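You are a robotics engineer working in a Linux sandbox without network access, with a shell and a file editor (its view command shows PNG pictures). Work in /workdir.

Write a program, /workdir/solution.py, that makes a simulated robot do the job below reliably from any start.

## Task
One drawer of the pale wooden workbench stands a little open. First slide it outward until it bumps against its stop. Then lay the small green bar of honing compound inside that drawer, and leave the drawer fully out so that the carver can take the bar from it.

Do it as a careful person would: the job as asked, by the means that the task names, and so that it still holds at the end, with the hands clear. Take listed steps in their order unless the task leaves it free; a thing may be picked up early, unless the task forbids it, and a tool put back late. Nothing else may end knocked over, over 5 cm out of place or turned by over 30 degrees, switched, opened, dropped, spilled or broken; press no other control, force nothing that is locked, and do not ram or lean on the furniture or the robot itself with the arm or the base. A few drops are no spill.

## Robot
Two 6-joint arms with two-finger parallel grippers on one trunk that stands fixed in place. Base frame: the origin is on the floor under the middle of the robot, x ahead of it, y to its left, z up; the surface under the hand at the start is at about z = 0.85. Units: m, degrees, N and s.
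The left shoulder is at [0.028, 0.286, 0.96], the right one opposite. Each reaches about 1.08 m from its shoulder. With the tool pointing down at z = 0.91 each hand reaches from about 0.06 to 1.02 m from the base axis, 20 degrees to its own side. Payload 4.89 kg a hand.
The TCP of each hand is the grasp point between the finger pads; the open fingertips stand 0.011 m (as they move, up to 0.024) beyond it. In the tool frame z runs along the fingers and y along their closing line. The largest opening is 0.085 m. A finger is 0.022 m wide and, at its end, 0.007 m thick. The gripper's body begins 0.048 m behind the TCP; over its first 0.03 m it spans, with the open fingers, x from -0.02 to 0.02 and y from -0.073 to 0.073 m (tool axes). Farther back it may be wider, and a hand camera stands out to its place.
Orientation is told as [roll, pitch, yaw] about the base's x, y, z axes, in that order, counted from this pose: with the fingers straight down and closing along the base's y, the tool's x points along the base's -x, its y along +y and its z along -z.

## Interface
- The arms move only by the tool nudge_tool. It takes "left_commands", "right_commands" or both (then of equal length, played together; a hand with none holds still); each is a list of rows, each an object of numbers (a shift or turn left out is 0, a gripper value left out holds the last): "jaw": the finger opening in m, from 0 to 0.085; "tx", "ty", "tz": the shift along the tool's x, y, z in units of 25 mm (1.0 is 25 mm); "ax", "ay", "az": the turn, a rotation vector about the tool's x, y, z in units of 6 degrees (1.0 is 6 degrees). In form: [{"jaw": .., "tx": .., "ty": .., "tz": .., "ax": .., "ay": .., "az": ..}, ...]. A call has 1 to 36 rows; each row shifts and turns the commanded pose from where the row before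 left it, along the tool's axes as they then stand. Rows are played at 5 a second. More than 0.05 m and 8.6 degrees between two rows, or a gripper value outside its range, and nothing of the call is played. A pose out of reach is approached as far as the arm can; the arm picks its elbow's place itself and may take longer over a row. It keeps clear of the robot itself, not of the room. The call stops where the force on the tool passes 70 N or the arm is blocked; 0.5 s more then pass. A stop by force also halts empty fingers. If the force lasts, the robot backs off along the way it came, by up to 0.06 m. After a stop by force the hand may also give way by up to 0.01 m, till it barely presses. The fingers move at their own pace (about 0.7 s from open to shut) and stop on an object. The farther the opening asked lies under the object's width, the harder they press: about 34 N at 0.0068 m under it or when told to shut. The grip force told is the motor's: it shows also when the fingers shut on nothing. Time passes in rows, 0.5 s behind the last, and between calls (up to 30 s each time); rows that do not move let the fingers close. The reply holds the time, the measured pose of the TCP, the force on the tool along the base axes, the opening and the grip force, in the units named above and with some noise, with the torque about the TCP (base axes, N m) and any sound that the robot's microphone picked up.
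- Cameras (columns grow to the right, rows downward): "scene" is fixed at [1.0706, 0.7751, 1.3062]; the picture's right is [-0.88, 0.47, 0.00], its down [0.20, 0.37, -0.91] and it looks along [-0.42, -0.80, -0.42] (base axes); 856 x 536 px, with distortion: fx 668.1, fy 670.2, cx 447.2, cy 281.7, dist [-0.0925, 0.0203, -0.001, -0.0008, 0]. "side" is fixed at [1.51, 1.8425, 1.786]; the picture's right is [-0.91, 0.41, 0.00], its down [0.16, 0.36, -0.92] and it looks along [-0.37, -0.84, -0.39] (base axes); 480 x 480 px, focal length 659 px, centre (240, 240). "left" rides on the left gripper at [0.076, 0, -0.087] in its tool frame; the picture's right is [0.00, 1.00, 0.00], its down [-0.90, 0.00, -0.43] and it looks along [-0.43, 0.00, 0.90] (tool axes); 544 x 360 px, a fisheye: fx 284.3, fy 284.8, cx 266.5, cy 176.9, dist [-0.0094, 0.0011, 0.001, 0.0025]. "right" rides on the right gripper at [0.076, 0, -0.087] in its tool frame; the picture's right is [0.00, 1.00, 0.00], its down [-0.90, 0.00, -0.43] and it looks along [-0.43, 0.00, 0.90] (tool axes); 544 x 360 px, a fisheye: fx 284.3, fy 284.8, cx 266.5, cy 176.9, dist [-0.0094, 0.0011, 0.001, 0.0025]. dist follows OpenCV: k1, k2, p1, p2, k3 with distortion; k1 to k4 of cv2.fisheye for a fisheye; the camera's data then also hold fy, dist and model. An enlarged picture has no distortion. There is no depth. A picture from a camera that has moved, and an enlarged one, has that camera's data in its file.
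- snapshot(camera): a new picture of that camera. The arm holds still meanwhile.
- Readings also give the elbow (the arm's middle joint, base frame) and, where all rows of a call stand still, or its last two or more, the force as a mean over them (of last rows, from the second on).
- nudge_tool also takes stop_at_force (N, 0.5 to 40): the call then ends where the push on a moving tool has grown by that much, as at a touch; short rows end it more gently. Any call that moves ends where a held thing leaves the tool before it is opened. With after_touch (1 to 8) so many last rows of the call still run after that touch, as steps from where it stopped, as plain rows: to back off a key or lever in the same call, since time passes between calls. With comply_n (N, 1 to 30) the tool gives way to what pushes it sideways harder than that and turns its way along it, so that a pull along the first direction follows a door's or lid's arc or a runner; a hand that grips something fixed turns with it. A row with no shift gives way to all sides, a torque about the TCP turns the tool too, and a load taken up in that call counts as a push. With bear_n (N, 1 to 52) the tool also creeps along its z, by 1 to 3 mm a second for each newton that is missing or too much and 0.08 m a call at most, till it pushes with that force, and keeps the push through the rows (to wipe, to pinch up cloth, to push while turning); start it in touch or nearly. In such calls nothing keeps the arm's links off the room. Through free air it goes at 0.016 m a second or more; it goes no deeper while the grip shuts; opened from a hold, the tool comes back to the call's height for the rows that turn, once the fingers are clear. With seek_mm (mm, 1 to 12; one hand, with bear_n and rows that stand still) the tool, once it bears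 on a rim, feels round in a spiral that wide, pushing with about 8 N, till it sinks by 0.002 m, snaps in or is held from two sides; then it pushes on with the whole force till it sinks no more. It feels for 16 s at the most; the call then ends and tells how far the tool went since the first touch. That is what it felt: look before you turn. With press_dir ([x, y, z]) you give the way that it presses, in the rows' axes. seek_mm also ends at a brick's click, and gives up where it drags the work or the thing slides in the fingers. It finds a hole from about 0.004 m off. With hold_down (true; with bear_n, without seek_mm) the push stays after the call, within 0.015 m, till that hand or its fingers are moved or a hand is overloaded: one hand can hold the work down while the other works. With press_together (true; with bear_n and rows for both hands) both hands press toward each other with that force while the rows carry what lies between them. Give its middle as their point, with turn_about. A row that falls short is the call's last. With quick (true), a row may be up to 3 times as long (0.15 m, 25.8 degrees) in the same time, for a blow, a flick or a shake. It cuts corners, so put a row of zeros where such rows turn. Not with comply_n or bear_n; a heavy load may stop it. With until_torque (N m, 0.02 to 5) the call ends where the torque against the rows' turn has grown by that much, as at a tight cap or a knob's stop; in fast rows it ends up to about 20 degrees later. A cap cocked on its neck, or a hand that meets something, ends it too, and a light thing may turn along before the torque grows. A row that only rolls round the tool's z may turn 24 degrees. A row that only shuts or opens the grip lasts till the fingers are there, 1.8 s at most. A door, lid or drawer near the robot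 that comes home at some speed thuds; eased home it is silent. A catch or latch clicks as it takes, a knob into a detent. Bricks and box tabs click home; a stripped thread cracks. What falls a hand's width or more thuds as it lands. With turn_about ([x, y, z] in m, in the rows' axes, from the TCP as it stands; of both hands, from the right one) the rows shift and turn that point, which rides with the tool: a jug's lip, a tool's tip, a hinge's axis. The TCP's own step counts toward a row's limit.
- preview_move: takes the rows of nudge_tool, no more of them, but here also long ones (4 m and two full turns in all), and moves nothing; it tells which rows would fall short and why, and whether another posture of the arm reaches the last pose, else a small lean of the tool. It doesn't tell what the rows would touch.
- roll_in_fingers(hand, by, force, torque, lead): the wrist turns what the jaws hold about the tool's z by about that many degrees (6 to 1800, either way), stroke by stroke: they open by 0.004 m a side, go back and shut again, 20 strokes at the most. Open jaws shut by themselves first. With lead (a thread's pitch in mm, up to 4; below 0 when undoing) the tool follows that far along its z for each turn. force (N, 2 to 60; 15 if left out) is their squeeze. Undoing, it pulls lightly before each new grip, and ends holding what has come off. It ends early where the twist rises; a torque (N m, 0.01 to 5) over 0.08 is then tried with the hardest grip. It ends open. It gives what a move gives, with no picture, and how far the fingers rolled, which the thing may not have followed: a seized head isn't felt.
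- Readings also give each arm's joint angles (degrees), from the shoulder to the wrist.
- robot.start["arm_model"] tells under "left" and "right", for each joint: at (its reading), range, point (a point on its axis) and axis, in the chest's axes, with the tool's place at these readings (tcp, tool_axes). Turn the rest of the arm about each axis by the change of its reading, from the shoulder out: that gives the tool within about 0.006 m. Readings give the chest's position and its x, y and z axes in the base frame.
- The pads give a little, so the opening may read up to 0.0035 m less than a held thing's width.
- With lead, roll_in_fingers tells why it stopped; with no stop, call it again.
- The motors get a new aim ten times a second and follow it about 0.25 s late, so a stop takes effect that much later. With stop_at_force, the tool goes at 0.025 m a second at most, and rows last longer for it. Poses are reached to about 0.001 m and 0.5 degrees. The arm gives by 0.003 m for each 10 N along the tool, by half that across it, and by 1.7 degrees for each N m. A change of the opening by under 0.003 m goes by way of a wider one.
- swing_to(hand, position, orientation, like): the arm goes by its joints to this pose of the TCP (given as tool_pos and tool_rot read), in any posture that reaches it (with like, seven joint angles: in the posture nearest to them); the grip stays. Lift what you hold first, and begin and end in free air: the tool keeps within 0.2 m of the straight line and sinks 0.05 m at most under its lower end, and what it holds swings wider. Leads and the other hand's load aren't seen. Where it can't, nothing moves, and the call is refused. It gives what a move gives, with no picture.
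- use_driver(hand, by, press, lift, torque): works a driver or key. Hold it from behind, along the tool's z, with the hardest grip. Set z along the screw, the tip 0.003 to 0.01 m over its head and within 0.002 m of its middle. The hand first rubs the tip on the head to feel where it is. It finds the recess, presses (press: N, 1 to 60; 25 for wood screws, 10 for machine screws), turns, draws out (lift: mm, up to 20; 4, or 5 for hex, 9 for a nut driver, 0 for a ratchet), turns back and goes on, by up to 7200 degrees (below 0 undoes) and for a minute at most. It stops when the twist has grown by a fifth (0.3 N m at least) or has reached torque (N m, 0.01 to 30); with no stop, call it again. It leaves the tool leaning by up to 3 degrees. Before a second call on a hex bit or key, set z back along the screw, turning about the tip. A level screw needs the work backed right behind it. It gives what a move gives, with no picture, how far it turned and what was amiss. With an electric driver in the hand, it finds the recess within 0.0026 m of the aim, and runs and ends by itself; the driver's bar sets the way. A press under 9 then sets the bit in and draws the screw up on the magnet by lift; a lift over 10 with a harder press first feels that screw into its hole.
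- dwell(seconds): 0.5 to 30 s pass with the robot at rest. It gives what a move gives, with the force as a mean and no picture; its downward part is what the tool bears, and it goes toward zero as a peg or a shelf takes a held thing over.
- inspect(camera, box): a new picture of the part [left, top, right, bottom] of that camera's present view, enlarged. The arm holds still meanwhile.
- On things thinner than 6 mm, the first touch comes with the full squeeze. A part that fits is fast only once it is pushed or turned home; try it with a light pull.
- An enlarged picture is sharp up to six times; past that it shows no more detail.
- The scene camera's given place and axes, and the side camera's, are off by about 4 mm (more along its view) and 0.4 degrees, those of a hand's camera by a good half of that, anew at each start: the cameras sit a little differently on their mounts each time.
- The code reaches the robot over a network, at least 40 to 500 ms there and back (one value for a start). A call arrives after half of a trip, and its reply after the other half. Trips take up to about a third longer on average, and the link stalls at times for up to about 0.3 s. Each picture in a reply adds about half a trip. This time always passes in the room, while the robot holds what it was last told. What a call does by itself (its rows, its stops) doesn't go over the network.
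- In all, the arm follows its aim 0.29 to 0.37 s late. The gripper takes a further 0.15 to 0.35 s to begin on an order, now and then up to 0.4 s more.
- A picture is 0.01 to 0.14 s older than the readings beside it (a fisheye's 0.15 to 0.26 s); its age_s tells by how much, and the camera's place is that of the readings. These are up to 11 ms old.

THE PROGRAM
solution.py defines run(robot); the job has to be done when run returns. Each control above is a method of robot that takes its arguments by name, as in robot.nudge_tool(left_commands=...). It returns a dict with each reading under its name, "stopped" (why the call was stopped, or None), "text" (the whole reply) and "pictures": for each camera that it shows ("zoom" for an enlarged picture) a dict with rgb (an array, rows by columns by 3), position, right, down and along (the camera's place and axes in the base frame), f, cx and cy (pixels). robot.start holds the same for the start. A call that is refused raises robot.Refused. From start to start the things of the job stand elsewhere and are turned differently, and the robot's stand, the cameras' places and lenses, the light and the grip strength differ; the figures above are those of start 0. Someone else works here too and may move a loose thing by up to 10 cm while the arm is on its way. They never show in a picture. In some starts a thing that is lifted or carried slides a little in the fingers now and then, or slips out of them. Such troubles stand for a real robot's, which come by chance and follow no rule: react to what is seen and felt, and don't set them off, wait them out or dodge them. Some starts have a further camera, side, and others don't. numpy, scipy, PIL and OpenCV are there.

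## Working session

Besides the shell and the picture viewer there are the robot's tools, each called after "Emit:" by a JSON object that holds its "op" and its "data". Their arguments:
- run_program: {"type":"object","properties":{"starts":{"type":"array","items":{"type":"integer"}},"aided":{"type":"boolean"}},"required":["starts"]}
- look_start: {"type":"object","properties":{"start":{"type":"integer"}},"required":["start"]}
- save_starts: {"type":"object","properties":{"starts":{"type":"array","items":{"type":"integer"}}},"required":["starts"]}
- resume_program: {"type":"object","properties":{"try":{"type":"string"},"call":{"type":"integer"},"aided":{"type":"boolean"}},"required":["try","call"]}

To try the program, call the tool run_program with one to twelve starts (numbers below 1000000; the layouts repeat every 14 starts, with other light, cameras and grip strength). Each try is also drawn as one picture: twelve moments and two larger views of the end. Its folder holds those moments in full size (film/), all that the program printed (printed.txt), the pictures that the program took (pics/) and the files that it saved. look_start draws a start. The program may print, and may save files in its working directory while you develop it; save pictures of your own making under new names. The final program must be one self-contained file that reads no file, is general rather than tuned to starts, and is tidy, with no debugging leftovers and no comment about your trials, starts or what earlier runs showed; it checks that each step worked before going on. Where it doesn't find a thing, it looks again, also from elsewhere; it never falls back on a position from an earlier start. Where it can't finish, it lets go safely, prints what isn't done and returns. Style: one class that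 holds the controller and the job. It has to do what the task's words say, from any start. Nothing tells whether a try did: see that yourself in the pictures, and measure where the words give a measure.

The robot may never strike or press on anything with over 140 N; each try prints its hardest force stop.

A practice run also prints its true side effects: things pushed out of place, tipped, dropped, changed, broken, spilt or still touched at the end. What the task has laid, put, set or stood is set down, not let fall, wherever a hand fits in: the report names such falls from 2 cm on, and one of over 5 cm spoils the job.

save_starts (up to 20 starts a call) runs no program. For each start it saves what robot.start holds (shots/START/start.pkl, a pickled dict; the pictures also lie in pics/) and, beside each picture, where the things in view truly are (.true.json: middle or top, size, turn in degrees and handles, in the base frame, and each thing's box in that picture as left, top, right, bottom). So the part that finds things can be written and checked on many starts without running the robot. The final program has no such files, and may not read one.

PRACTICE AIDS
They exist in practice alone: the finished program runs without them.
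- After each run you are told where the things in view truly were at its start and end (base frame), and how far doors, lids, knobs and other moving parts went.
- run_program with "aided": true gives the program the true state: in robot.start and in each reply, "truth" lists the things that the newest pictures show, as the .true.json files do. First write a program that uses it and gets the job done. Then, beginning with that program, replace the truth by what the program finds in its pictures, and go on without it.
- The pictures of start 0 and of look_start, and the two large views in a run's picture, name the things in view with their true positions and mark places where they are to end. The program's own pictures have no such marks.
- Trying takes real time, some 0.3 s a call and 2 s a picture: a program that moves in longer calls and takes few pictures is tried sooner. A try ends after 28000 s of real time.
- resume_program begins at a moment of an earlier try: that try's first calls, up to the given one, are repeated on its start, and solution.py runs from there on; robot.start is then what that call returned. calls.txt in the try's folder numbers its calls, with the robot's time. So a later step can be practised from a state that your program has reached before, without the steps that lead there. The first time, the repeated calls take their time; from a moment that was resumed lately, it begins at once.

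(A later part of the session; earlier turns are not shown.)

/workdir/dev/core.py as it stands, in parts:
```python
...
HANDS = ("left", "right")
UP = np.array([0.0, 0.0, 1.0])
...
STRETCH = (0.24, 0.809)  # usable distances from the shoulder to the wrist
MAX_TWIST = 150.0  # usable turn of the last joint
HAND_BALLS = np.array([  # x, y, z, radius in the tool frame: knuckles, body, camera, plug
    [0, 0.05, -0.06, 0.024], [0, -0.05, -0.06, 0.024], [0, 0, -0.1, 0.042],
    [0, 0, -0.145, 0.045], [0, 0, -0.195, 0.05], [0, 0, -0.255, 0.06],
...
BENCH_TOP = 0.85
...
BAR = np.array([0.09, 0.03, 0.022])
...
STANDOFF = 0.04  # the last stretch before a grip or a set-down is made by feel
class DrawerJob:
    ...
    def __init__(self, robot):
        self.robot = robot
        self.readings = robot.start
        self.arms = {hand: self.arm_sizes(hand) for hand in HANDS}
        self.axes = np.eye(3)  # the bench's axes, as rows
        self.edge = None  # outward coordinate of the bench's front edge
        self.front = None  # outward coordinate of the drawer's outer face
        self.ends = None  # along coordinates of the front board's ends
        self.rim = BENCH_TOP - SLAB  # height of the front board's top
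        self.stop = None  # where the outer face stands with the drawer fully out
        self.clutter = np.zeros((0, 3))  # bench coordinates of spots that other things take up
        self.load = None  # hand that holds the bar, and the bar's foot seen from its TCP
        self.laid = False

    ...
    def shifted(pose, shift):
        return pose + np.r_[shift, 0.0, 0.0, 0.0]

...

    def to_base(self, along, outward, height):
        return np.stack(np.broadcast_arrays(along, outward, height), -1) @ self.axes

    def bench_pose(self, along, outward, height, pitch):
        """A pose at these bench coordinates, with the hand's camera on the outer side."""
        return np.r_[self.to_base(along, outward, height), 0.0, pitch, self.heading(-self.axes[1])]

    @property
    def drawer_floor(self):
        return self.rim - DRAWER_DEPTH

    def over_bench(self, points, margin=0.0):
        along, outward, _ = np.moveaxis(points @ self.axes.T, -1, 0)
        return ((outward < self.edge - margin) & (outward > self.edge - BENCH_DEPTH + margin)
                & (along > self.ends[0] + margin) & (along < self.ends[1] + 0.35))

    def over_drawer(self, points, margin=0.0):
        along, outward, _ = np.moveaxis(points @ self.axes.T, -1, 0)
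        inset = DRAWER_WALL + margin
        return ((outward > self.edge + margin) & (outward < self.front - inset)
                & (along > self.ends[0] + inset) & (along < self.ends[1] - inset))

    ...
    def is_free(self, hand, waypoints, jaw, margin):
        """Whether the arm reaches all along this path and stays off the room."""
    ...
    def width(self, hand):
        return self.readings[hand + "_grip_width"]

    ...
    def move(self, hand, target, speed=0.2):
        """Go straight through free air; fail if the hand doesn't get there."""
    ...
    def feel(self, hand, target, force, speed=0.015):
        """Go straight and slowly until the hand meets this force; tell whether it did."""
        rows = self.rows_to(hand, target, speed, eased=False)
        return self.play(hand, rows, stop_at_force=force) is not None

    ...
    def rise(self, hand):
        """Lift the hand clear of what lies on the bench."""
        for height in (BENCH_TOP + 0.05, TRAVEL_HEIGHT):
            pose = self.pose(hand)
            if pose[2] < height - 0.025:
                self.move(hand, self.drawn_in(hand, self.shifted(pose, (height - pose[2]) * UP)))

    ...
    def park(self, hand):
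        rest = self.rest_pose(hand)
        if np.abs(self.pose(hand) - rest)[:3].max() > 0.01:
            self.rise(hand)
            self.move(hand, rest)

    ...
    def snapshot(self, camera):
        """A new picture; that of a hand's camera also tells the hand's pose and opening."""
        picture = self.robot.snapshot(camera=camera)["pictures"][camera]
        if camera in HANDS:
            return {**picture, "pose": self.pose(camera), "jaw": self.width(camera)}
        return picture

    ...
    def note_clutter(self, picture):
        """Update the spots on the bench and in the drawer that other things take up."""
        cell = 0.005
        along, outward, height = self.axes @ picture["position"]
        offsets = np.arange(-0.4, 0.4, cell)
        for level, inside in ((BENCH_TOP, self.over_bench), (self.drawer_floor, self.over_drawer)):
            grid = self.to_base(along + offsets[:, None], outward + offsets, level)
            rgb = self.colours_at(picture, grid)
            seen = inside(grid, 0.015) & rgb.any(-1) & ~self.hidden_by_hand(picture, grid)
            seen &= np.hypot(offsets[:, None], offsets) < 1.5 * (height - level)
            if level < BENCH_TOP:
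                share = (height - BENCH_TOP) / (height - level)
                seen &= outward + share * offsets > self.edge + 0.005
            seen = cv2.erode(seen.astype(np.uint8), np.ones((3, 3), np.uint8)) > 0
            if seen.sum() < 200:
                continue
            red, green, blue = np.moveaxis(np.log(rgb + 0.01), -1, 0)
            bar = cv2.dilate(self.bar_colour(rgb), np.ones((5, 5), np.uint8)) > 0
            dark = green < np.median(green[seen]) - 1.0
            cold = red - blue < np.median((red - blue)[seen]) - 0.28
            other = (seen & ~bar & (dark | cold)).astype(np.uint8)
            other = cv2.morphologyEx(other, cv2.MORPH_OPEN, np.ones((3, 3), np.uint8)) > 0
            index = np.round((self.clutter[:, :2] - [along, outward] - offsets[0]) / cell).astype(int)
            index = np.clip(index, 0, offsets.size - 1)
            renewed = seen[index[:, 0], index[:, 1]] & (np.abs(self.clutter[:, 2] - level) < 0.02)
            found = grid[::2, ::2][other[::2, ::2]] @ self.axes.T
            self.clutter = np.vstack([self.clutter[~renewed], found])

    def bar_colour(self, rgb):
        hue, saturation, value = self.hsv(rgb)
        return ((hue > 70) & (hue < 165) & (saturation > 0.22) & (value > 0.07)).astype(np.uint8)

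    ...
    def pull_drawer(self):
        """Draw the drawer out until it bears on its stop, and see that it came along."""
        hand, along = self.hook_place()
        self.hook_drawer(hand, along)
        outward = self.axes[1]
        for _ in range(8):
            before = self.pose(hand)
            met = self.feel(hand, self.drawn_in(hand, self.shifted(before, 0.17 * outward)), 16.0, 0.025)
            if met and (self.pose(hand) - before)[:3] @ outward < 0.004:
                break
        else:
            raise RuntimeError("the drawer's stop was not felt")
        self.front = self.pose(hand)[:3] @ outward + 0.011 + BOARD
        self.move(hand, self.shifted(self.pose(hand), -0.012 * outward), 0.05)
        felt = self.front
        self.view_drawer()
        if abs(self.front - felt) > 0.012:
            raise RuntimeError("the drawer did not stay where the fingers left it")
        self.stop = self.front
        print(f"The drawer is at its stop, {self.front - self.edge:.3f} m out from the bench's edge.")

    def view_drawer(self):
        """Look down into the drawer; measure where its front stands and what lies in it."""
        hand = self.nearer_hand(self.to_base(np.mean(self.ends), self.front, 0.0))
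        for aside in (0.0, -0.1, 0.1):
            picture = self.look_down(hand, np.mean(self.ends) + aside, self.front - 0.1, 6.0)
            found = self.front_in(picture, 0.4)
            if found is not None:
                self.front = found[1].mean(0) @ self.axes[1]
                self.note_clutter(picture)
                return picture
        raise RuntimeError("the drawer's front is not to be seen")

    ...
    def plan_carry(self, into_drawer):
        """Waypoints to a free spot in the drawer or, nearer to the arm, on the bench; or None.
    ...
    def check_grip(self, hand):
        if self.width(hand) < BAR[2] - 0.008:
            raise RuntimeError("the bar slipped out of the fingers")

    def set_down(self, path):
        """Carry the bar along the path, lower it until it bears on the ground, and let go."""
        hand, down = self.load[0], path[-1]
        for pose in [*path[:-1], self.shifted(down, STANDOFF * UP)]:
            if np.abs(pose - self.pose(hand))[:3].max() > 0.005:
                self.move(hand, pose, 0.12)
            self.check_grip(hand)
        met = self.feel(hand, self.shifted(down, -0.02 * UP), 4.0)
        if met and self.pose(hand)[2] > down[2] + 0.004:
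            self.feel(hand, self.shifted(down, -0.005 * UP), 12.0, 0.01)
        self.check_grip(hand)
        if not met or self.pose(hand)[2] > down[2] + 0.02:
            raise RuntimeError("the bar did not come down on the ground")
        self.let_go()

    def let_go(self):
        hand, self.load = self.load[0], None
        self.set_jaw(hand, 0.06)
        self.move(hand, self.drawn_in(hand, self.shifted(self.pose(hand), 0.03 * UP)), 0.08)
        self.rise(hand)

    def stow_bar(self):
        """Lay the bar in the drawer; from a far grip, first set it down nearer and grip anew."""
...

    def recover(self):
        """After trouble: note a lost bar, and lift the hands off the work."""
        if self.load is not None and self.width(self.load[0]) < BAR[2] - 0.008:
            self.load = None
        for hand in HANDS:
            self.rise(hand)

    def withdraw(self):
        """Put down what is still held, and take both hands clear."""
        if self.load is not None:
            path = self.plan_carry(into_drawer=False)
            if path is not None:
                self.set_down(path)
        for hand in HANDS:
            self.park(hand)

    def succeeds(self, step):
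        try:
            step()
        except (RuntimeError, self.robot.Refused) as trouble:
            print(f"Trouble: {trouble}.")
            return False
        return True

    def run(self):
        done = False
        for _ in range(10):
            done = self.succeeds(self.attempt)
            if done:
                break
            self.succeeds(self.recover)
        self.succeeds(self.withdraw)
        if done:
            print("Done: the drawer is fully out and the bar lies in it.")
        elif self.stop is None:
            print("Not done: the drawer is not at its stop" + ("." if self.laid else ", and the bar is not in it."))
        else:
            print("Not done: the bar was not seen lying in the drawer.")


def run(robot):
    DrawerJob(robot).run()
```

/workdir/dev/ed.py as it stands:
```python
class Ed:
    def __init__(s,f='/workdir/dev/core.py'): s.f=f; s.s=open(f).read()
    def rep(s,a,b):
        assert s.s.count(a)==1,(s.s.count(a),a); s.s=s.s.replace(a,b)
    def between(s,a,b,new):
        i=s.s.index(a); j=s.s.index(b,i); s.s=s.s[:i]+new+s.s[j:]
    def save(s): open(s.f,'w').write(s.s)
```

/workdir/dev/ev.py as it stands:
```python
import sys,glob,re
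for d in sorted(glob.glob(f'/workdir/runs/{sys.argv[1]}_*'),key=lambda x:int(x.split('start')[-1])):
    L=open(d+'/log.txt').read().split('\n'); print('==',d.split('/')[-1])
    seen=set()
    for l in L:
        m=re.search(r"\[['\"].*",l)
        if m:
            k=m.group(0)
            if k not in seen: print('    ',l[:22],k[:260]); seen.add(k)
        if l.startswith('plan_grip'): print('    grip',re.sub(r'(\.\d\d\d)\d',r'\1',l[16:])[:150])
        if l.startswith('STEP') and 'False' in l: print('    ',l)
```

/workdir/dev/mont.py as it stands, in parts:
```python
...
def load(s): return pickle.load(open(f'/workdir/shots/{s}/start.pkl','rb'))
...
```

```bash
cd /workdir; ls runs/007_start17 runs/007_start17/film; cat runs/007_start17/printed.txt; cat runs/007_start17/log.txt | cut -c1-220 | head -70; cat shots/17/pics/000_scene.true.json | head -100
```

```text
runs/007_start17:
calls.txt
film
film.png
log.txt
pics
printed.txt
s01_left.pkl
s02_right.pkl
s03_left.pkl
s04_left.pkl
s05_left.pkl
s06_scene.pkl
s07_left.pkl
s08_left.pkl
s09_left.pkl
solution.py

runs/007_start17/film:
00_0s.png
01_13s.png
02_20s.png
03_34s.png
04_41s.png
05_51s.png
06_59s.png
07_70s.png
08_76s.png
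09_90s.png
10_97s.png
11_107s.png
The drawer is at its stop, 0.216 m out from the bench's edge.
Done: the drawer is fully out and the bar lies in it.
snap 1 left
snap 2 right
  t 2.9 left 5  [0.3539, 0.5459, 0.9988, 0.0, 0.0, 0.0] w 0.0852 F [-0.7, -0.8, 1.0]  
  t 5.2 right 7  [0.4725, 0.0478, 1.0005, 0.0, 0.0, 0.0] w 0.0855 F [0.5, 0.3, -0.2]  
  t 9.7 right 14  [0.3999, -0.2856, 0.9994, 0.1, 0.0, 0.0] w 0.0855 F [-0.1, 0.3, -0.1]  
  t 13.3 left 13  [0.5903, 0.3472, 1.0312, 0.2, 11.9, -44.4] w 0.0852 F [0.4, 0.6, 0.6]  
snap 3 left
front_in (pic, 0.1500) -> ([-0.7079, 0.7063, 0.0], [[0.2709, 0.2516, 0.8], [0.7783, 0.7602, 0.8]]) cpu 0.4
  t 16.0 left 4  [0.6367, 0.3962, 1.0283, -0.3, 12.1, -45.0] w 0.0852 F [-0.2, -0.5, 0.1]  
snap 4 left
front_in (pic, 0.1500) -> ([-0.7096, 0.7047, 0.0], [[0.2712, 0.2518, 0.8], [0.7765, 0.7605, 0.8]]) cpu 0.5
gap_edge (pic) -> -0.0780 cpu 0.0
examine_edge ([-0.7111, 0.7031, 0.0], [[0.2953, 0.2724, 0.8], [0.6632, 0.6445, 0.8]]) -> True cpu 0.9
hook_place () -> (left, 0.7283) cpu 0.0
  t 19.6 left 8  [0.5261, 0.5025, 0.9553, 0.1, -9.8, -45.1] w 0.0852 F [-0.2, -0.3, 0.5]  
  t 22.1 left 3  [0.5266, 0.5024, 0.9554, 0.1, -9.9, -45.1] w 0.0 F [0.2, -1.0, -0.1]  
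  t 24.1 left 5  [0.5287, 0.5017, 0.8497, 0.3, -10.0, -44.7] w 0.0 F [-0.1, 0.3, -0.5]  
  t 27.6 left 15 {'stop_at_force': 3.0} [0.5281, 0.5043, 0.8208, -0.5, -10.2, -44.6] w 0.0 F [-0.6, 0.2, 0.8] TOUCH 
  t 28.9 left 2  [0.5279, 0.5041, 0.8312, -0.4, -10.2, -44.6] w 0.0 F [0.0, -0.3, -0.7]  
  t 30.5 left 3  [0.5493, 0.4794, 0.8276, 0.2, -9.9, -45.2] w 0.0 F [-0.7, -0.8, 0.0]  
  t 33.2 left 9 {'stop_at_force': 4.0} [0.5491, 0.4799, 0.8016, 0.2, -10.0, -44.7] w 0.0 F [-0.6, -0.3, -0.9]  
  t 41.2 left 34 {'stop_at_force': 16.0} [0.436, 0.5931, 0.8034, 0.2, -10.0, -44.7] w 0.0 F [1.0, -1.4, -1.1] TOUCH 
  t 42.6 left 34 {'stop_at_force': 16.0} [0.4362, 0.593, 0.8029, 0.2, -10.0, -44.7] w 0.0 F [2.4, -0.5, 0.9] TOUCH 
  t 44.1 left 3  [0.4438, 0.584, 0.8024, 0.2, -9.9, -44.7] w 0.0 F [1.2, 0.3, 0.3]  
  t 46.1 left 5  [0.4448, 0.5857, 0.9009, 0.2, -9.9, -44.7] w 0.0 F [-0.1, 0.3, -0.1]  
  t 48.1 left 5  [0.4444, 0.5853, 0.9994, 0.2, -9.9, -44.7] w 0.0 F [-0.4, -0.2, -0.2]  
  t 50.2 left 6  [0.5333, 0.4963, 1.035, 0.0, 6.0, -45.0] w 0.0 F [0.2, -0.6, -0.1]  
snap 5 left
front_in (pic, 0.4000) -> ([-0.7085, 0.7057, 0.0], [[0.1603, 0.3577, 0.7952], [0.6733, 0.8727, 0.7952]]) cpu 0.4
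snap 6 scene
bar_in (pic) -> {foot:[0.9027, 0.3383, 0.85], heading:131.3857, misfit:0.0027} cpu 0.0
plan_grip ({foot:[0.9027, 0.3383, 0.85], heading:131.3857, misfit:0.0027}) -> (left, [0.9027, 0.3383, 0.8676, 0.0, 0.0, -48.6143], 0.0640) cpu 0.1
  t 56.2 left 17  [0.904, 0.3381, 0.9777, -0.4, 0.0, -48.6] w 0.0 F [0.0, -0.4, 0.3]  
  t 58.7 left 3  [0.9039, 0.3384, 0.9778, -0.4, -0.1, -48.6] w 0.0852 F [-0.8, -0.3, 0.0]  
snap 7 left
bar_in (pic) -> {foot:[0.8962, 0.3459, 0.85], heading:131.8385, misfit:0.0003} cpu 0.0
plan_grip ({foot:[0.8962, 0.3459, 0.85], heading:131.8385, misfit:0.0003}) -> (left, [0.8962, 0.3459, 0.8676, 0.0, 0.0, -48.1615], 0.0640) cpu 0.1
  t 61.4 left 3  [0.9039, 0.3384, 0.9778, -0.4, -0.1, -48.6] w 0.064 F [0.2, 1.1, 0.3]  
  t 63.7 left 7  [0.8967, 0.3465, 0.9088, 0.0, -0.2, -48.1] w 0.064 F [0.1, 0.2, 0.4]  
snap 8 left
bar_in (pic) -> {foot:[0.8967, 0.3456, 0.85], heading:-48.2974, misfit:0.0004} cpu 0.0
  t 68.3 left 18 {'stop_at_force': 3.0} [0.8966, 0.3463, 0.868, 0.1, 0.3, -48.1] w 0.064 F [0.2, 0.1, -0.2] TOUCH 
  t 69.8 left 3  [0.8961, 0.3467, 0.877, 0.2, 0.3, -48.1] w 0.064 F [0.1, 1.0, 0.3]  
  t 72.2 left 3  [0.8961, 0.3467, 0.877, 0.2, 0.3, -48.1] w 0.0299 F [-0.2, 0.4, 0.8]  
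  t 74.1 left 5  [0.897, 0.3465, 0.9031, 0.2, 0.3, -48.1] w 0.0299 F [-0.1, 0.2, -1.1]  
plan_carry () -> ([0.897, 0.3465, 0.9117, 0.2, 0.3, -48.1], [0.7185, 0.5134, 0.9117, 0.0, 0.3, -89.8016], [0.6049, 0.6263, 0.9117, 0.0, 0.3, -89.8016], [0.6049, 0.6263, 0.7169, 0.0, 0.3, -89.8016]) cpu 0.1
  t 75.6 left 2  [0.8966, 0.347, 0.9108, 0.2, 0.3, -48.1] w 0.0299 F [0.6, -0.4, -1.2]  
  t 79.9 left 17  [0.7179, 0.5122, 0.9111, 0.2, 0.3, -89.7] w 0.0299 F [-0.5, 0.3, -1.1]  
  t 83.2 left 12  [0.6063, 0.6263, 0.9117, -0.3, 0.4, -89.7] w 0.0299 F [0.6, 0.3, -1.3]  
  t 86.4 left 11  [0.6047, 0.6263, 0.7566, 0.2, 0.1, -89.7] w 0.0299 F [0.4, 0.0, 0.0]  
  t 90.3 left 20 {'stop_at_force': 4.0} [0.6048, 0.6263, 0.7179, 0.2, 0.2, -90.2] w 0.0299 F [0.3, -0.3, 0.1] TOUCH 
  t 92.4 left 3  [0.6048, 0.6263, 0.718, 0.2, 0.1, -90.2] w 0.0602 F [-0.8, 0.0, 0.4]  
  t 94.2 left 4  [0.6048, 0.6263, 0.7477, 0.2, 0.2, -90.2] w 0.0602 F [0.3, 0.1, 0.3]  
  t 96.5 left 7  [0.6028, 0.6267, 0.9008, 0.2, 0.2, -90.2] w 0.0602 F [-0.3, -0.4, 0.3]  
  t 98.5 left 5  [0.6042, 0.6255, 0.9999, 0.2, 0.1, -90.2] w 0.0602 F [0.5, -0.7, 0.6]  
  t 101.6 left 11  [0.5355, 0.4957, 1.0342, 0.1, 6.1, -44.8] w 0.0602 F [-0.1, 0.6, 0.3]  
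snap 9 left
front_in (pic, 0.4000) -> ([-0.711, 0.7032, 0.0], [[0.1599, 0.357, 0.7952], [0.6711, 0.8738, 0.7952]]) cpu 0.5
bar_in (pic) -> {foot:[0.6055, 0.6262, 0.6902], heading:90.1206, misfit:0.0023} cpu 0.0
STEP attempt True
  t 107.2 left 18  [0.4141, 0.5059, 1.0009, -0.1, 0.3, 35.0] w 0.0602 F [0.1, 0.3, 1.5]  
STEP withdraw True
{"time_s": 0.0, "things": [{"name": "right side bench drawer", "centre": [0.647, 0.382, 0.711], "handles": [[0.507, 0.522, 0.734]], "moves": "slides", "axis": [-0.71, 0.71, 0.0], "now": 0.12, "shut_open": [0.0, 0.385], "box": [170, 290, 583, 463]}, {"name": "honing compound bar", "centre": [0.896, 0.345, 0.861], "size": [0.09, 0.03, 0.022], "yaw": 132.0, "tilt": 0, "foot_top_z": [0.85, 0.872], "box": [258, 223, 278, 252]}, {"name": "right side bench drawer inside", "top": [0.685, 0.344, 0.691], "size": [0.693, 0.4], "yaw": -135.0}]}
```

```bash
cd /workdir/dev; cat > e1.py <<'EOF'
from ed import Ed
e=Ed()
e.rep('''MAX_TWIST = 150.0  # usable turn of the last joint
''','''MAX_TWIST = 150.0  # usable turn of the last joint
BEAM = np.array([0.16, 0.55])  # how far the trunk's cross beam stands out, ahead and to each side
''')
e.rep('''        self.stop = None  # where the outer face stands with the drawer fully out
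''','''        self.stop = None  # where the outer face stands with the drawer as far out as it goes
''')
e.rep('''    def over_bench(self, points, margin=0.0):''','''    @property
    def drawer_on_trunk(self):
        """Whether the drawer's front has come up against the robot's own cross beam."""
        board = self.to_base(np.linspace(*self.ends, 100), self.front, 0.0)
        return bool((np.abs(board[:, :2]) < BEAM + 0.01).all(1).any())

    def over_bench(self, points, margin=0.0):''')
e.rep('''        print(f"The drawer is at its stop, {self.front - self.edge:.3f} m out from the bench's edge.")
''','''        obstacle = "the robot's trunk" if self.drawer_on_trunk else "its stop"
        print(f"The drawer came up against {obstacle}, {self.front - self.edge:.3f} m out from the bench.")
''')
e.rep("self.front - 0.1, 6.0)","self.front - 0.1, 12.0)")
e.rep('''            red, green, blue = np.moveaxis(np.log(rgb + 0.01), -1, 0)
            bar = cv2.dilate(self.bar_colour(rgb), np.ones((5, 5), np.uint8)) > 0
''','''            red, green, blue = np.moveaxis(np.log(rgb + 0.01), -1, 0)
''')
e.rep('''            if level < BENCH_TOP:
''','''            seen &= cv2.dilate(self.bar_colour(rgb), np.ones((3, 3), np.uint8)) == 0
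            if level < BENCH_TOP:
''')
e.rep("other = (seen & ~bar & (dark | cold)).astype(np.uint8)","other = (seen & (dark | cold)).astype(np.uint8)")
e.between('''    def set_down(self, path):''','''    def let_go(self):''','''    def set_down(self, path):
        """Carry the bar along the path, lower it until it bears on the ground, and let go."""
        hand, down = self.load[0], path[-1]
        for pose in path[:-1]:
            if np.abs(pose - self.pose(hand)).max() > 0.005:
                self.move(hand, pose, 0.12)
            self.check_grip(hand)
        self.note_clutter(self.snapshot(hand))
        if not self.is_free(hand, path[-2:], 0.06, 0.01):
            raise RuntimeError("the spot for the bar is no longer free")
        if self.pose(hand)[2] > down[2] + STANDOFF:
            self.move(hand, self.shifted(down, STANDOFF * UP), 0.12)
        met = self.feel(hand, self.shifted(down, -0.02 * UP), 4.0)
        self.check_grip(hand)
        if met and self.pose(hand)[2] > down[2] + 0.004:
            self.feel(hand, self.shifted(down, -0.005 * UP), 12.0, 0.01)
            self.check_grip(hand)
        if not met or self.pose(hand)[2] > down[2] + 0.025:
            raise RuntimeError("the bar did not come down on the ground")
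        self.let_go()

''')
e.rep("if np.abs(pose - self.pose(hand)).max() > 0.005:","if np.abs(pose - self.pose(hand))[:3].max() > 0.005:")
e.between('''    def recover(self):''','''    def succeeds(self, step):''','''    def recover(self):
        """After trouble: note a lost bar, and lift the hands off the work."""
        self.readings = self.robot.dwell(seconds=1.0)
        if self.load is not None and self.width(self.load[0]) < BAR[2] - 0.008:
            self.load = None
        for hand in HANDS:
            self.rise(hand)

    def unload(self):
        """Lower a bar that is still held onto the bench or what else is under it, and let go."""
        if self.load is None:
            return
        hand = self.load[0]
        for pose in (self.plan_carry(into_drawer=False) or [])[:-1]:
            self.move(hand, pose, 0.12)
        pose = self.pose(hand)
        if self.feel(hand, np.r_[pose[:2], self.drawer_floor, pose[3:]], 4.0):
            self.let_go()

    def withdraw(self):
        for hand in HANDS:
            self.park(hand)

''')
e.between('''    def run(self):''','''def run(robot):''','''    def run(self):
        checked = False
        for _ in range(10):
            checked = self.succeeds(self.attempt)
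            if checked:
                break
            self.succeeds(self.recover)
        self.succeeds(self.unload)
        self.succeeds(self.withdraw)
        undone = []
        if self.stop is None:
            undone.append("the drawer is not at its stop")
        elif self.drawer_on_trunk:
            undone.append("the robot's trunk keeps the drawer from its stop")
        if not self.laid:
            undone.append("the bar was not laid in the drawer")
        elif not checked:
            undone.append("the bar was set down in the drawer but not seen there")
        print(f"Not done: {'; '.join(undone)}." if undone
              else "Done: the drawer is fully out and the bar lies in it.")


''')
e.save()
EOF
python e1.py; cat core.py dbg.py > ../solution.py; python -c "import core"; wc core.py
```

```text
  869  5040 44307 core.py
```

Emit:
{"op": "run_program", "data": {"starts": [100,101,102,103,104,105,106,107,108,109,110,111]}}

```text
start 100: the program ran to its end; ended at 140 s after 50 calls; force stops 0; side effects: none; picture: runs/009_start100/film.png
truly, at the start (base frame, m): right side bench drawer middle [0.777, -0.188, 0.711], slid to 0.12 (shut 0.0, open 0.385); honing compound bar middle [1.019, -0.39, 0.861], turned -166.0 degrees; right side bench drawer inside top [0.777, -0.242, 0.691], turned 180.0 degrees
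truly, at the end (base frame, m): right side bench drawer middle [0.778, 0.077, 0.711], slid to 0.385 (shut 0.0, open 0.385); honing compound bar middle [0.643, 0.09, 0.702], turned -180.0 degrees; right side bench drawer inside top [0.778, 0.023, 0.691], turned 180.0 degrees
truly, parts that move: right side bench drawer slides from 0 (shut) to 385 (open) mm: 120 at the start, 120 to 385 on the way, 385 at the end
The drawer came up against its stop, 0.327 m out from the bench.
Done: the drawer is fully out and the bar lies in it.

start 101: the program ran to its end; ended at 110 s after 47 calls; force stops 0; side effects: none; picture: runs/009_start101/film.png
truly, at the start (base frame, m): right side bench drawer middle [0.647, 0.382, 0.711], slid to 0.12 (shut 0.0, open 0.385); honing compound bar middle [0.896, 0.345, 0.861], turned 132.0 degrees; right side bench drawer inside top [0.685, 0.344, 0.691], turned -135.0 degrees
truly, at the end (base frame, m): right side bench drawer middle [0.539, 0.49, 0.711], slid to 0.2724 (shut 0.0, open 0.385); honing compound bar middle [0.611, 0.629, 0.702], turned 90.0 degrees; right side bench drawer inside top [0.578, 0.451, 0.691], turned -135.0 degrees; tape measure middle [0.577, 0.451, 0.724], turned -135.0 degrees
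truly, parts that move: right side bench drawer slides from 0 (shut) to 385 (open) mm: 120 at the start, 120 to 272.7 on the way, 272.4 at the end
The drawer came up against the robot's trunk, 0.216 m out from the bench.
Not done: the robot's trunk keeps the drawer from its stop.

start 102: the program ran to its end; ended at 148 s after 54 calls; force stops 0; side effects: none; picture: runs/009_start102/film.png
truly, at the start (base frame, m): right side bench drawer middle [0.777, -0.188, 0.711], slid to 0.12 (shut 0.0, open 0.385); honing compound bar middle [0.921, -0.173, 0.861], turned 20.0 degrees
truly, at the end (base frame, m): right side bench drawer middle [0.778, 0.077, 0.711], slid to 0.385 (shut 0.0, open 0.385); honing compound bar middle [0.591, 0.087, 0.702], turned 0.0 degrees; right side bench drawer inside top [0.778, 0.023, 0.691], turned 180.0 degrees
truly, parts that move: right side bench drawer slides from 0 (shut) to 385 (open) mm: 120 at the start, 120 to 385 on the way, 385 at the end
The drawer came up against its stop, 0.330 m out from the bench.
Done: the drawer is fully out and the bar lies in it.

start 103: the program ran to its end; ended at 135 s after 53 calls; force stops 0; side effects: none; picture: runs/009_start103/film.png
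truly, at the start (base frame, m): right side bench drawer middle [0.677, -0.188, 0.711], slid to 0.12 (shut 0.0, open 0.385); honing compound bar middle [0.911, -0.343, 0.861], turned 109.0 degrees; right side bench drawer inside top [0.677, -0.242, 0.691], turned 180.0 degrees; tape measure middle [0.677, -0.242, 0.724], turned 180.0 degrees
truly, at the end (base frame, m): right side bench drawer middle [0.678, 0.077, 0.711], slid to 0.385 (shut 0.0, open 0.385); honing compound bar middle [0.521, 0.09, 0.702], turned 180.0 degrees; right side bench drawer inside top [0.678, 0.023, 0.691], turned 180.0 degrees
truly, parts that move: right side bench drawer slides from 0 (shut) to 385 (open) mm: 120 at the start, 120 to 385 on the way, 385 at the end
The drawer came up against its stop, 0.326 m out from the bench.
Done: the drawer is fully out and the bar lies in it.

start 104: the program ran to its end; ended at 128 s after 52 calls; force stops 0; side effects: none; picture: runs/009_start104/film.png
truly, at the start (base frame, m): right side bench drawer middle [0.777, -0.188, 0.711], slid to 0.12 (shut 0.0, open 0.385); honing compound bar middle [0.957, -0.269, 0.861], turned -49.0 degrees; right side bench drawer inside top [0.777, -0.242, 0.691], turned 180.0 degrees
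truly, at the end (base frame, m): right side bench drawer middle [0.778, 0.077, 0.711], slid to 0.385 (shut 0.0, open 0.385); honing compound bar middle [0.621, 0.091, 0.702], turned -1.0 degrees; right side bench drawer inside top [0.778, 0.023, 0.691], turned 180.0 degrees
truly, parts that move: right side bench drawer slides from 0 (shut) to 385 (open) mm: 120 at the start, 120 to 385 on the way, 385 at the end
The drawer came up against its stop, 0.327 m out from the bench.
Done: the drawer is fully out and the bar lies in it.

start 105: the program ran to its end; ended at 152 s after 68 calls; force stops 0; side effects: none; picture: runs/009_start105/film.png
truly, at the start (base frame, m): right side bench drawer middle [0.727, -0.138, 0.711], slid to 0.12 (shut 0.0, open 0.385); honing compound bar middle [1.032, -0.167, 0.861], turned -13.0 degrees; right side bench drawer inside top [0.727, -0.192, 0.691], turned 180.0 degrees; tape measure middle [0.727, -0.192, 0.724], turned 180.0 degrees
truly, at the end (base frame, m): right side bench drawer middle [0.728, 0.127, 0.711], slid to 0.385 (shut 0.0, open 0.385); honing compound bar middle [0.544, 0.145, 0.702], turned 0.0 degrees; right side bench drawer inside top [0.728, 0.073, 0.691], turned 180.0 degrees
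truly, parts that move: right side bench drawer slides from 0 (shut) to 385 (open) mm: 120 at the start, 120 to 385 on the way, 385 at the end
The drawer came up against its stop, 0.318 m out from the bench.
Done: the drawer is fully out and the bar lies in it.

start 106: the program ran to its end; ended at 133 s after 54 calls; force stops 0; side effects: none; picture: runs/009_start106/film.png
truly, at the start (base frame, m): right side bench drawer middle [0.677, -0.188, 0.711], slid to 0.12 (shut 0.0, open 0.385); honing compound bar middle [0.839, -0.383, 0.861], turned -55.0 degrees; right side bench drawer inside top [0.677, -0.242, 0.691], turned 180.0 degrees; tape measure middle [0.677, -0.242, 0.724], turned 180.0 degrees
truly, at the end (base frame, m): right side bench drawer middle [0.678, 0.077, 0.711], slid to 0.385 (shut 0.0, open 0.385); honing compound bar middle [0.498, 0.09, 0.702], turned 0.0 degrees; right side bench drawer inside top [0.678, 0.023, 0.691], turned 180.0 degrees
truly, parts that move: right side bench drawer slides from 0 (shut) to 385 (open) mm: 120 at the start, 120 to 385 on the way, 385 at the end
The drawer came up against its stop, 0.331 m out from the bench.
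Done: the drawer is fully out and the bar lies in it.

start 107: the program ran to its end; ended at 146 s after 50 calls; force stops 0; side effects: none; picture: runs/009_start107/film.png
truly, at the start (base frame, m): right side bench drawer middle [0.677, -0.188, 0.711], slid to 0.12 (shut 0.0, open 0.385); honing compound bar middle [0.931, -0.172, 0.861], turned 155.0 degrees; hand brush middle [0.8, -0.53, 0.889], turned -2.0 degrees
truly, at the end (base frame, m): right side bench drawer middle [0.678, 0.077, 0.711], slid to 0.385 (shut 0.0, open 0.385); honing compound bar middle [0.52, 0.09, 0.702], turned 180.0 degrees; right side bench drawer inside top [0.678, 0.023, 0.691], turned 180.0 degrees
truly, parts that move: right side bench drawer slides from 0 (shut) to 385 (open) mm: 120 at the start, 120 to 385 on the way, 385 at the end
The drawer came up against its stop, 0.329 m out from the bench.
Done: the drawer is fully out and the bar lies in it.

start 108: the program ran to its end; ended at 140 s after 50 calls; force stops 0; side effects: none; picture: runs/009_start108/film.png
truly, at the start (base frame, m): right side bench drawer middle [0.677, -0.238, 0.711], slid to 0.12 (shut 0.0, open 0.385); honing compound bar middle [0.937, -0.328, 0.861], turned -96.0 degrees; right side bench drawer inside top [0.677, -0.292, 0.691], turned 180.0 degrees; tape measure middle [0.677, -0.292, 0.724], turned 180.0 degrees
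truly, at the end (base frame, m): right side bench drawer middle [0.678, 0.027, 0.711], slid to 0.385 (shut 0.0, open 0.385); honing compound bar middle [0.499, 0.038, 0.702], turned -180.0 degrees; right side bench drawer inside top [0.677, -0.027, 0.691], turned 180.0 degrees
truly, parts that move: right side bench drawer slides from 0 (shut) to 385 (open) mm: 120 at the start, 120 to 385 on the way, 385 at the end
The drawer came up against its stop, 0.331 m out from the bench.
Done: the drawer is fully out and the bar lies in it.

start 109: the program ran to its end; ended at 137 s after 52 calls; force stops 0; side effects: none; picture: runs/009_start109/film.png
truly, at the start (base frame, m): right side bench drawer middle [0.727, -0.188, 0.711], slid to 0.12 (shut 0.0, open 0.385); honing compound bar middle [1.032, -0.387, 0.861], turned -38.0 degrees; right side bench drawer inside top [0.727, -0.242, 0.691], turned 180.0 degrees
truly, at the end (base frame, m): right side bench drawer middle [0.728, 0.077, 0.711], slid to 0.385 (shut 0.0, open 0.385); honing compound bar middle [0.651, 0.088, 0.702], turned -45.0 degrees; right side bench drawer inside top [0.728, 0.023, 0.691], turned 180.0 degrees
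truly, parts that move: right side bench drawer slides from 0 (shut) to 385 (open) mm: 120 at the start, 120 to 385 on the way, 385 at the end
The drawer came up against its stop, 0.330 m out from the bench.
Done: the drawer is fully out and the bar lies in it.

start 110: the program ran to its end; ended at 141 s after 50 calls; force stops 0; side effects: none; picture: runs/009_start110/film.png
truly, at the start (base frame, m): right side bench drawer middle [0.727, -0.238, 0.711], slid to 0.12 (shut 0.0, open 0.385); honing compound bar middle [0.966, -0.374, 0.861], turned -70.0 degrees; right side bench drawer inside top [0.727, -0.292, 0.691], turned 180.0 degrees; tape measure middle [0.727, -0.292, 0.724], turned 180.0 degrees; hand brush middle [0.85, -0.58, 0.889], turned -2.0 degrees
truly, at the end (base frame, m): right side bench drawer middle [0.728, 0.027, 0.711], slid to 0.385 (shut 0.0, open 0.385); honing compound bar middle [0.574, 0.04, 0.702], turned 0.0 degrees; right side bench drawer inside top [0.727, -0.027, 0.691], turned 180.0 degrees
truly, parts that move: right side bench drawer slides from 0 (shut) to 385 (open) mm: 120 at the start, 120 to 385 on the way, 385 at the end
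The drawer came up against its stop, 0.329 m out from the bench.
Done: the drawer is fully out and the bar lies in it.

start 111: the program ran to its end; ended at 182 s after 70 calls; force stops 0; side effects: none; picture: runs/009_start111/film.png
truly, at the start (base frame, m): right side bench drawer middle [0.777, -0.188, 0.711], slid to 0.12 (shut 0.0, open 0.385); honing compound bar middle [1.069, -0.135, 0.861], turned -154.0 degrees; right side bench drawer inside top [0.777, -0.242, 0.691], turned 180.0 degrees
truly, at the end (base frame, m): right side bench drawer middle [0.778, 0.077, 0.711], slid to 0.385 (shut 0.0, open 0.385); honing compound bar middle [0.599, 0.087, 0.702], turned -180.0 degrees; right side bench drawer inside top [0.778, 0.023, 0.691], turned 180.0 degrees
truly, parts that move: right side bench drawer slides from 0 (shut) to 385 (open) mm: 120 at the start, 120 to 385 on the way, 385 at the end
The drawer came up against its stop, 0.332 m out from the bench.
Done: the drawer is fully out and the bar lies in it.
```

```bash
cd /workdir; python dev/ev.py 009; grep -h bar_in runs/009_start10[2356]/log.txt | cut -c1-120
```

```text
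== 009_start100
    grip :[1.023, -0.404, 0.85], heading:6.307, misfit:0.003}) -> (right, [1.021, -0.404, 0.869, 0.0, -15.0, 6.307], 0.064) cpu 0.2
    grip :[1.018, -0.389, 0.85], heading:13.603, misfit:0.000}) -> (right, [1.015, -0.390, 0.869, 0.0, -15.0, 13.603], 0.064) cpu 0.2
== 009_start101
    grip :[0.892, 0.358, 0.85], heading:-46.453, misfit:0.006}) -> (left, [0.892, 0.358, 0.867, 0.0, 0.0, -46.453], 0.064) cpu 0.2
    grip :[0.895, 0.346, 0.85], heading:-48.093, misfit:0.002}) -> (left, [0.895, 0.346, 0.867, 0.0, 0.0, -48.093], 0.064) cpu 0.2
== 009_start102
    grip :[0.943, -0.193, 0.85], heading:78.291, misfit:0.008}) -> (right, [0.942, -0.195, 0.869, 0.0, -10.0, 78.291], 0.064) cpu 0.2
    grip :[0.921, -0.172, 0.85], heading:200.518, misfit:0.001}) -> (right, [0.921, -0.172, 0.867, 0.0, 0.0, 20.518], 0.064) cpu 0.2
    grip :[0.922, -0.173, 0.85], heading:200.852, misfit:0.001}) -> (right, [0.922, -0.173, 0.867, 0.0, 0.0, 20.852], 0.064) cpu 0.2
== 009_start103
    grip :[0.909, -0.341, 0.85], heading:107.287, misfit:0.005}) -> (right, [0.909, -0.341, 0.867, 0.0, 0.0, -72.713], 0.064) cpu 0.2
    grip :[0.911, -0.344, 0.85], heading:109.158, misfit:0.000}) -> (right, [0.911, -0.344, 0.867, 0.0, 0.0, -70.841], 0.064) cpu 0.2
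== 009_start104
    grip :[0.958, -0.272, 0.85], heading:126.352, misfit:0.005}) -> (right, [0.957, -0.271, 0.869, 0.0, -10.0, -53.647], 0.064) cpu 0.2
    grip :[0.956, -0.269, 0.85], heading:130.575, misfit:0.002}) -> (right, [0.955, -0.268, 0.868, 0.0, -5.0, -49.424], 0.064) cpu 0.2
== 009_start105
    grip :[1.024, -0.180, 0.85], heading:174.514, misfit:0.002}) -> (right, [1.020, -0.179, 0.870, 0.0, -25.0, -5.485], 0.064) cpu 0.2
    grip :[1.031, -0.168, 0.85], heading:-12.967, misfit:0.001}) -> (right, [1.026, -0.167, 0.870, 0.0, -30.0, -12.967], 0.064) cpu 0.1
    grip :[0.831, -0.194, 0.85], heading:176.674, misfit:0.002}) -> (right, [0.831, -0.194, 0.867, 0.0, 0.0, -3.325], 0.064) cpu 0.2
    grip :[0.841, -0.180, 0.85], heading:-12.982, misfit:0.001}) -> (right, [0.841, -0.180, 0.867, 0.0, 0.0, -12.982], 0.064) cpu 0.1
== 009_start106
    grip :[0.841, -0.381, 0.85], heading:-65.145, misfit:0.002}) -> (right, [0.841, -0.381, 0.867, 0.0, 0.0, -65.145], 0.064) cpu 0.2
    grip :[0.836, -0.381, 0.85], heading:125.318, misfit:0.000}) -> (right, [0.836, -0.381, 0.867, 0.0, 0.0, -54.682], 0.064) cpu 0.1
== 009_start107
    grip :[0.929, -0.158, 0.85], heading:148.062, misfit:0.004}) -> (right, [0.928, -0.157, 0.868, 0.0, -5.0, -31.937], 0.064) cpu 0.2
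    grip :[0.931, -0.171, 0.85], heading:-25.328, misfit:0.001}) -> (right, [0.930, -0.171, 0.868, 0.0, -5.0, -25.328], 0.064) cpu 0.2
== 009_start108
    grip :[0.939, -0.305, 0.85], heading:86.762, misfit:0.004}) -> (right, [0.939, -0.305, 0.867, 0.0, 0.0, 86.762], 0.064) cpu 0.2
    grip :[0.936, -0.330, 0.85], heading:83.758, misfit:0.000}) -> (right, [0.936, -0.330, 0.867, 0.0, 0.0, 83.758], 0.064) cpu 0.2
== 009_start109
    grip :[1.038, -0.382, 0.85], heading:116.345, misfit:0.002}) -> (right, [1.035, -0.379, 0.869, 0.0, -30.0, -48.654], 0.071) cpu 0.2
    grip :[1.033, -0.390, 0.85], heading:141.491, misfit:0.002}) -> (right, [1.030, -0.388, 0.870, 0.0, -25.0, -38.508], 0.064) cpu 0.2
== 009_start110
    grip :[0.963, -0.375, 0.85], heading:103.797, misfit:0.003}) -> (right, [0.963, -0.374, 0.869, 0.0, -10.0, -76.203], 0.064) cpu 0.2
    grip :[0.966, -0.371, 0.85], heading:109.347, misfit:0.001}) -> (right, [0.965, -0.370, 0.869, 0.0, -10.0, -70.653], 0.064) cpu 0.2
== 009_start111
    grip :[1.069, -0.135, 0.85], heading:28.218, misfit:0.002}) -> (right, [1.063, -0.138, 0.870, 0.0, -40.0, 28.218], 0.064) cpu 0.2
    grip :[1.068, -0.134, 0.85], heading:26.506, misfit:0.001}) -> (right, [1.063, -0.137, 0.870, 0.0, -40.0, 26.506], 0.064) cpu 0.2
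    grip :[0.848, -0.213, 0.85], heading:28.082, misfit:0.003}) -> (right, [0.848, -0.213, 0.867, 0.0, 0.0, 28.082], 0.064) cpu 0.2
    grip :[0.846, -0.212, 0.85], heading:26.091, misfit:0.001}) -> (right, [0.846, -0.212, 0.867, 0.0, 0.0, 26.091], 0.064) cpu 0.2
bar_in (pic) -> {foot:[0.9431, -0.1939, 0.85], heading:78.2913, misfit:0.0086} cpu 0.1
bar_in (pic) -> {foot:[0.9214, -0.1722, 0.85], heading:200.5184, misfit:0.0019} cpu 0.1
bar_in (pic) -> {foot:[0.922, -0.1739, 0.85], heading:200.8528, misfit:0.0016} cpu 0.1
bar_in (pic) -> {foot:[0.9216, -0.1735, 0.85], heading:20.5656, misfit:0.0010} cpu 0.1
bar_in (pic) -> {foot:[0.5894, 0.0895, 0.6906], heading:-0.9643, misfit:0.0031} cpu 0.1
bar_in (pic) -> None cpu 0.1
bar_in (pic) -> None cpu 0.0
bar_in (pic) -> None cpu 0.0
bar_in (pic) -> {foot:[0.909, -0.3412, 0.85], heading:107.2870, misfit:0.0059} cpu 0.1
bar_in (pic) -> {foot:[0.9113, -0.344, 0.85], heading:109.1589, misfit:0.0007} cpu 0.1
bar_in (pic) -> {foot:[0.9117, -0.3437, 0.85], heading:109.3888, misfit:0.0007} cpu 0.0
bar_in (pic) -> {foot:[0.5201, 0.0896, 0.6907], heading:-1.3304, misfit:0.0030} cpu 0.1
bar_in (pic) -> {foot:[1.0249, -0.1803, 0.85], heading:174.5141, misfit:0.0027} cpu 0.1
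bar_in (pic) -> {foot:[1.0313, -0.1684, 0.85], heading:-12.9674, misfit:0.0016} cpu 0.0
bar_in (pic) -> {foot:[1.0318, -0.1686, 0.85], heading:-13.0808, misfit:0.0010} cpu 0.0
bar_in (pic) -> {foot:[0.8318, -0.1945, 0.85], heading:176.6747, misfit:0.0026} cpu 0.1
bar_in (pic) -> {foot:[0.8419, -0.1805, 0.85], heading:-12.9829, misfit:0.0012} cpu 0.1
bar_in (pic) -> {foot:[0.842, -0.1802, 0.85], heading:167.4957, misfit:0.0009} cpu 0.0
bar_in (pic) -> {foot:[0.5397, 0.1448, 0.6908], heading:-0.6601, misfit:0.0029} cpu 0.0
bar_in (pic) -> {foot:[0.8415, -0.3817, 0.85], heading:-65.1450, misfit:0.0023} cpu 0.1
bar_in (pic) -> {foot:[0.8367, -0.3815, 0.85], heading:125.3180, misfit:0.0007} cpu 0.0
bar_in (pic) -> {foot:[0.8368, -0.382, 0.85], heading:125.2524, misfit:0.0006} cpu 0.1
bar_in (pic) -> {foot:[0.4914, 0.0916, 0.6901], heading:-0.6331, misfit:0.0021} cpu 0.1
```

View /workdir/runs/009_start111/film.png

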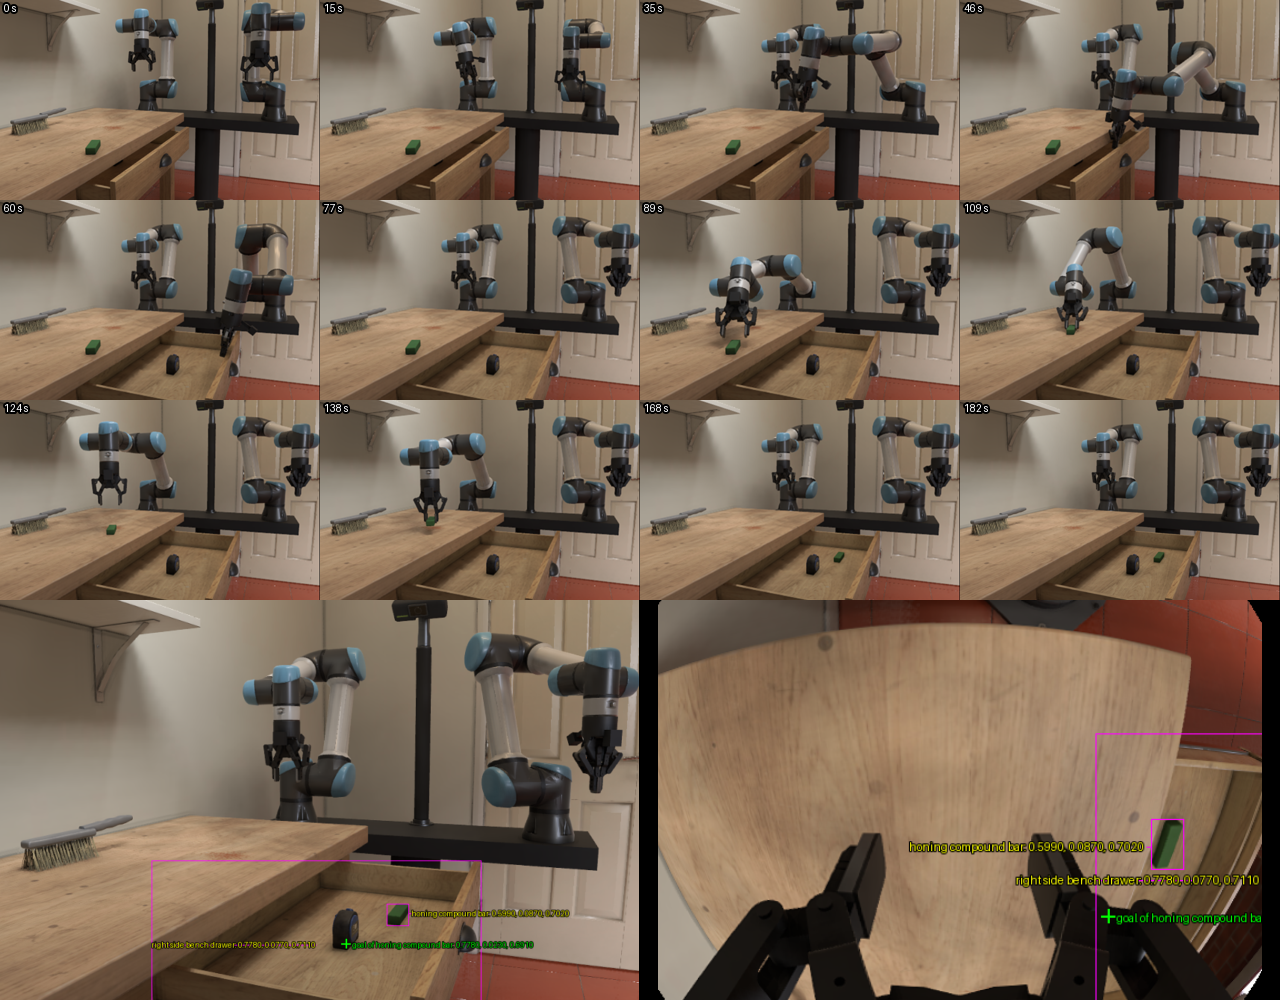

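```bash
cd /workdir; grep -n "snap\|bar_in" runs/009_start103/log.txt | cut -c1-120; ls runs/009_start103/pics; cat > dev/show.py <<'EOF'
import sys,pickle,cv2,numpy as np
ims=[]
for f in sys.argv[2:]:
    p,_=pickle.load(open(f,'rb')); im=p['rgb'][...,::-1]; ims.append(cv2.resize(im,(640,int(640*im.shape[0]/im.shape[1]))))
H=max(i.shape[0] for i in ims); ims=[cv2.copyMakeBorder(i,0,H-i.shape[0],0,0,0) for i in ims]
if len(ims)%2: ims.append(0*ims[0])
cv2.imwrite(sys.argv[1],np.vstack([np.hstack(ims[i:i+2]) for i in range(0,len(ims),2)]))
EOF
python dev/show.py dev/a.png runs/009_start103/s0[5-9]*.pkl runs/009_start103/s10*.pkl
```

```text
1:snap 1 left
2:snap 2 right
7:snap 3 right
10:snap 4 right
30:snap 5 left
33:snap 6 scene
34:bar_in (pic) -> None cpu 0.1
35:snap 7 left
36:bar_in (pic) -> None cpu 0.0
37:snap 8 right
38:bar_in (pic) -> None cpu 0.0
39:snap 9 side
40:bar_in (pic) -> {foot:[0.909, -0.3412, 0.85], heading:107.2870, misfit:0.0059} cpu 0.1
44:snap 10 right
46:bar_in (pic) -> {foot:[0.9113, -0.344, 0.85], heading:109.1589, misfit:0.0007} cpu 0.1
50:snap 11 right
51:bar_in (pic) -> {foot:[0.9117, -0.3437, 0.85], heading:109.3888, misfit:0.0007} cpu 0.0
60:snap 12 right
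70:snap 13 left
73:bar_in (pic) -> {foot:[0.5201, 0.0896, 0.6907], heading:-1.3304, misfit:0.0030} cpu 0.1
000_left.json
000_left.png
000_right.json
000_right.png
000_scene.json
000_scene.png
000_side.json
000_side.png
001_left.json
001_left.png
002_right.json
002_right.png
008_right.json
008_right.png
011_right.json
011_right.png
034_left.json
034_left.png
035_scene.json
035_scene.png
036_left.json
036_left.png
037_right.json
037_right.png
038_side.json
038_side.png
043_right.json
043_right.png
046_right.json
046_right.png
057_right.json
057_right.png
069_left.json
069_left.png
```

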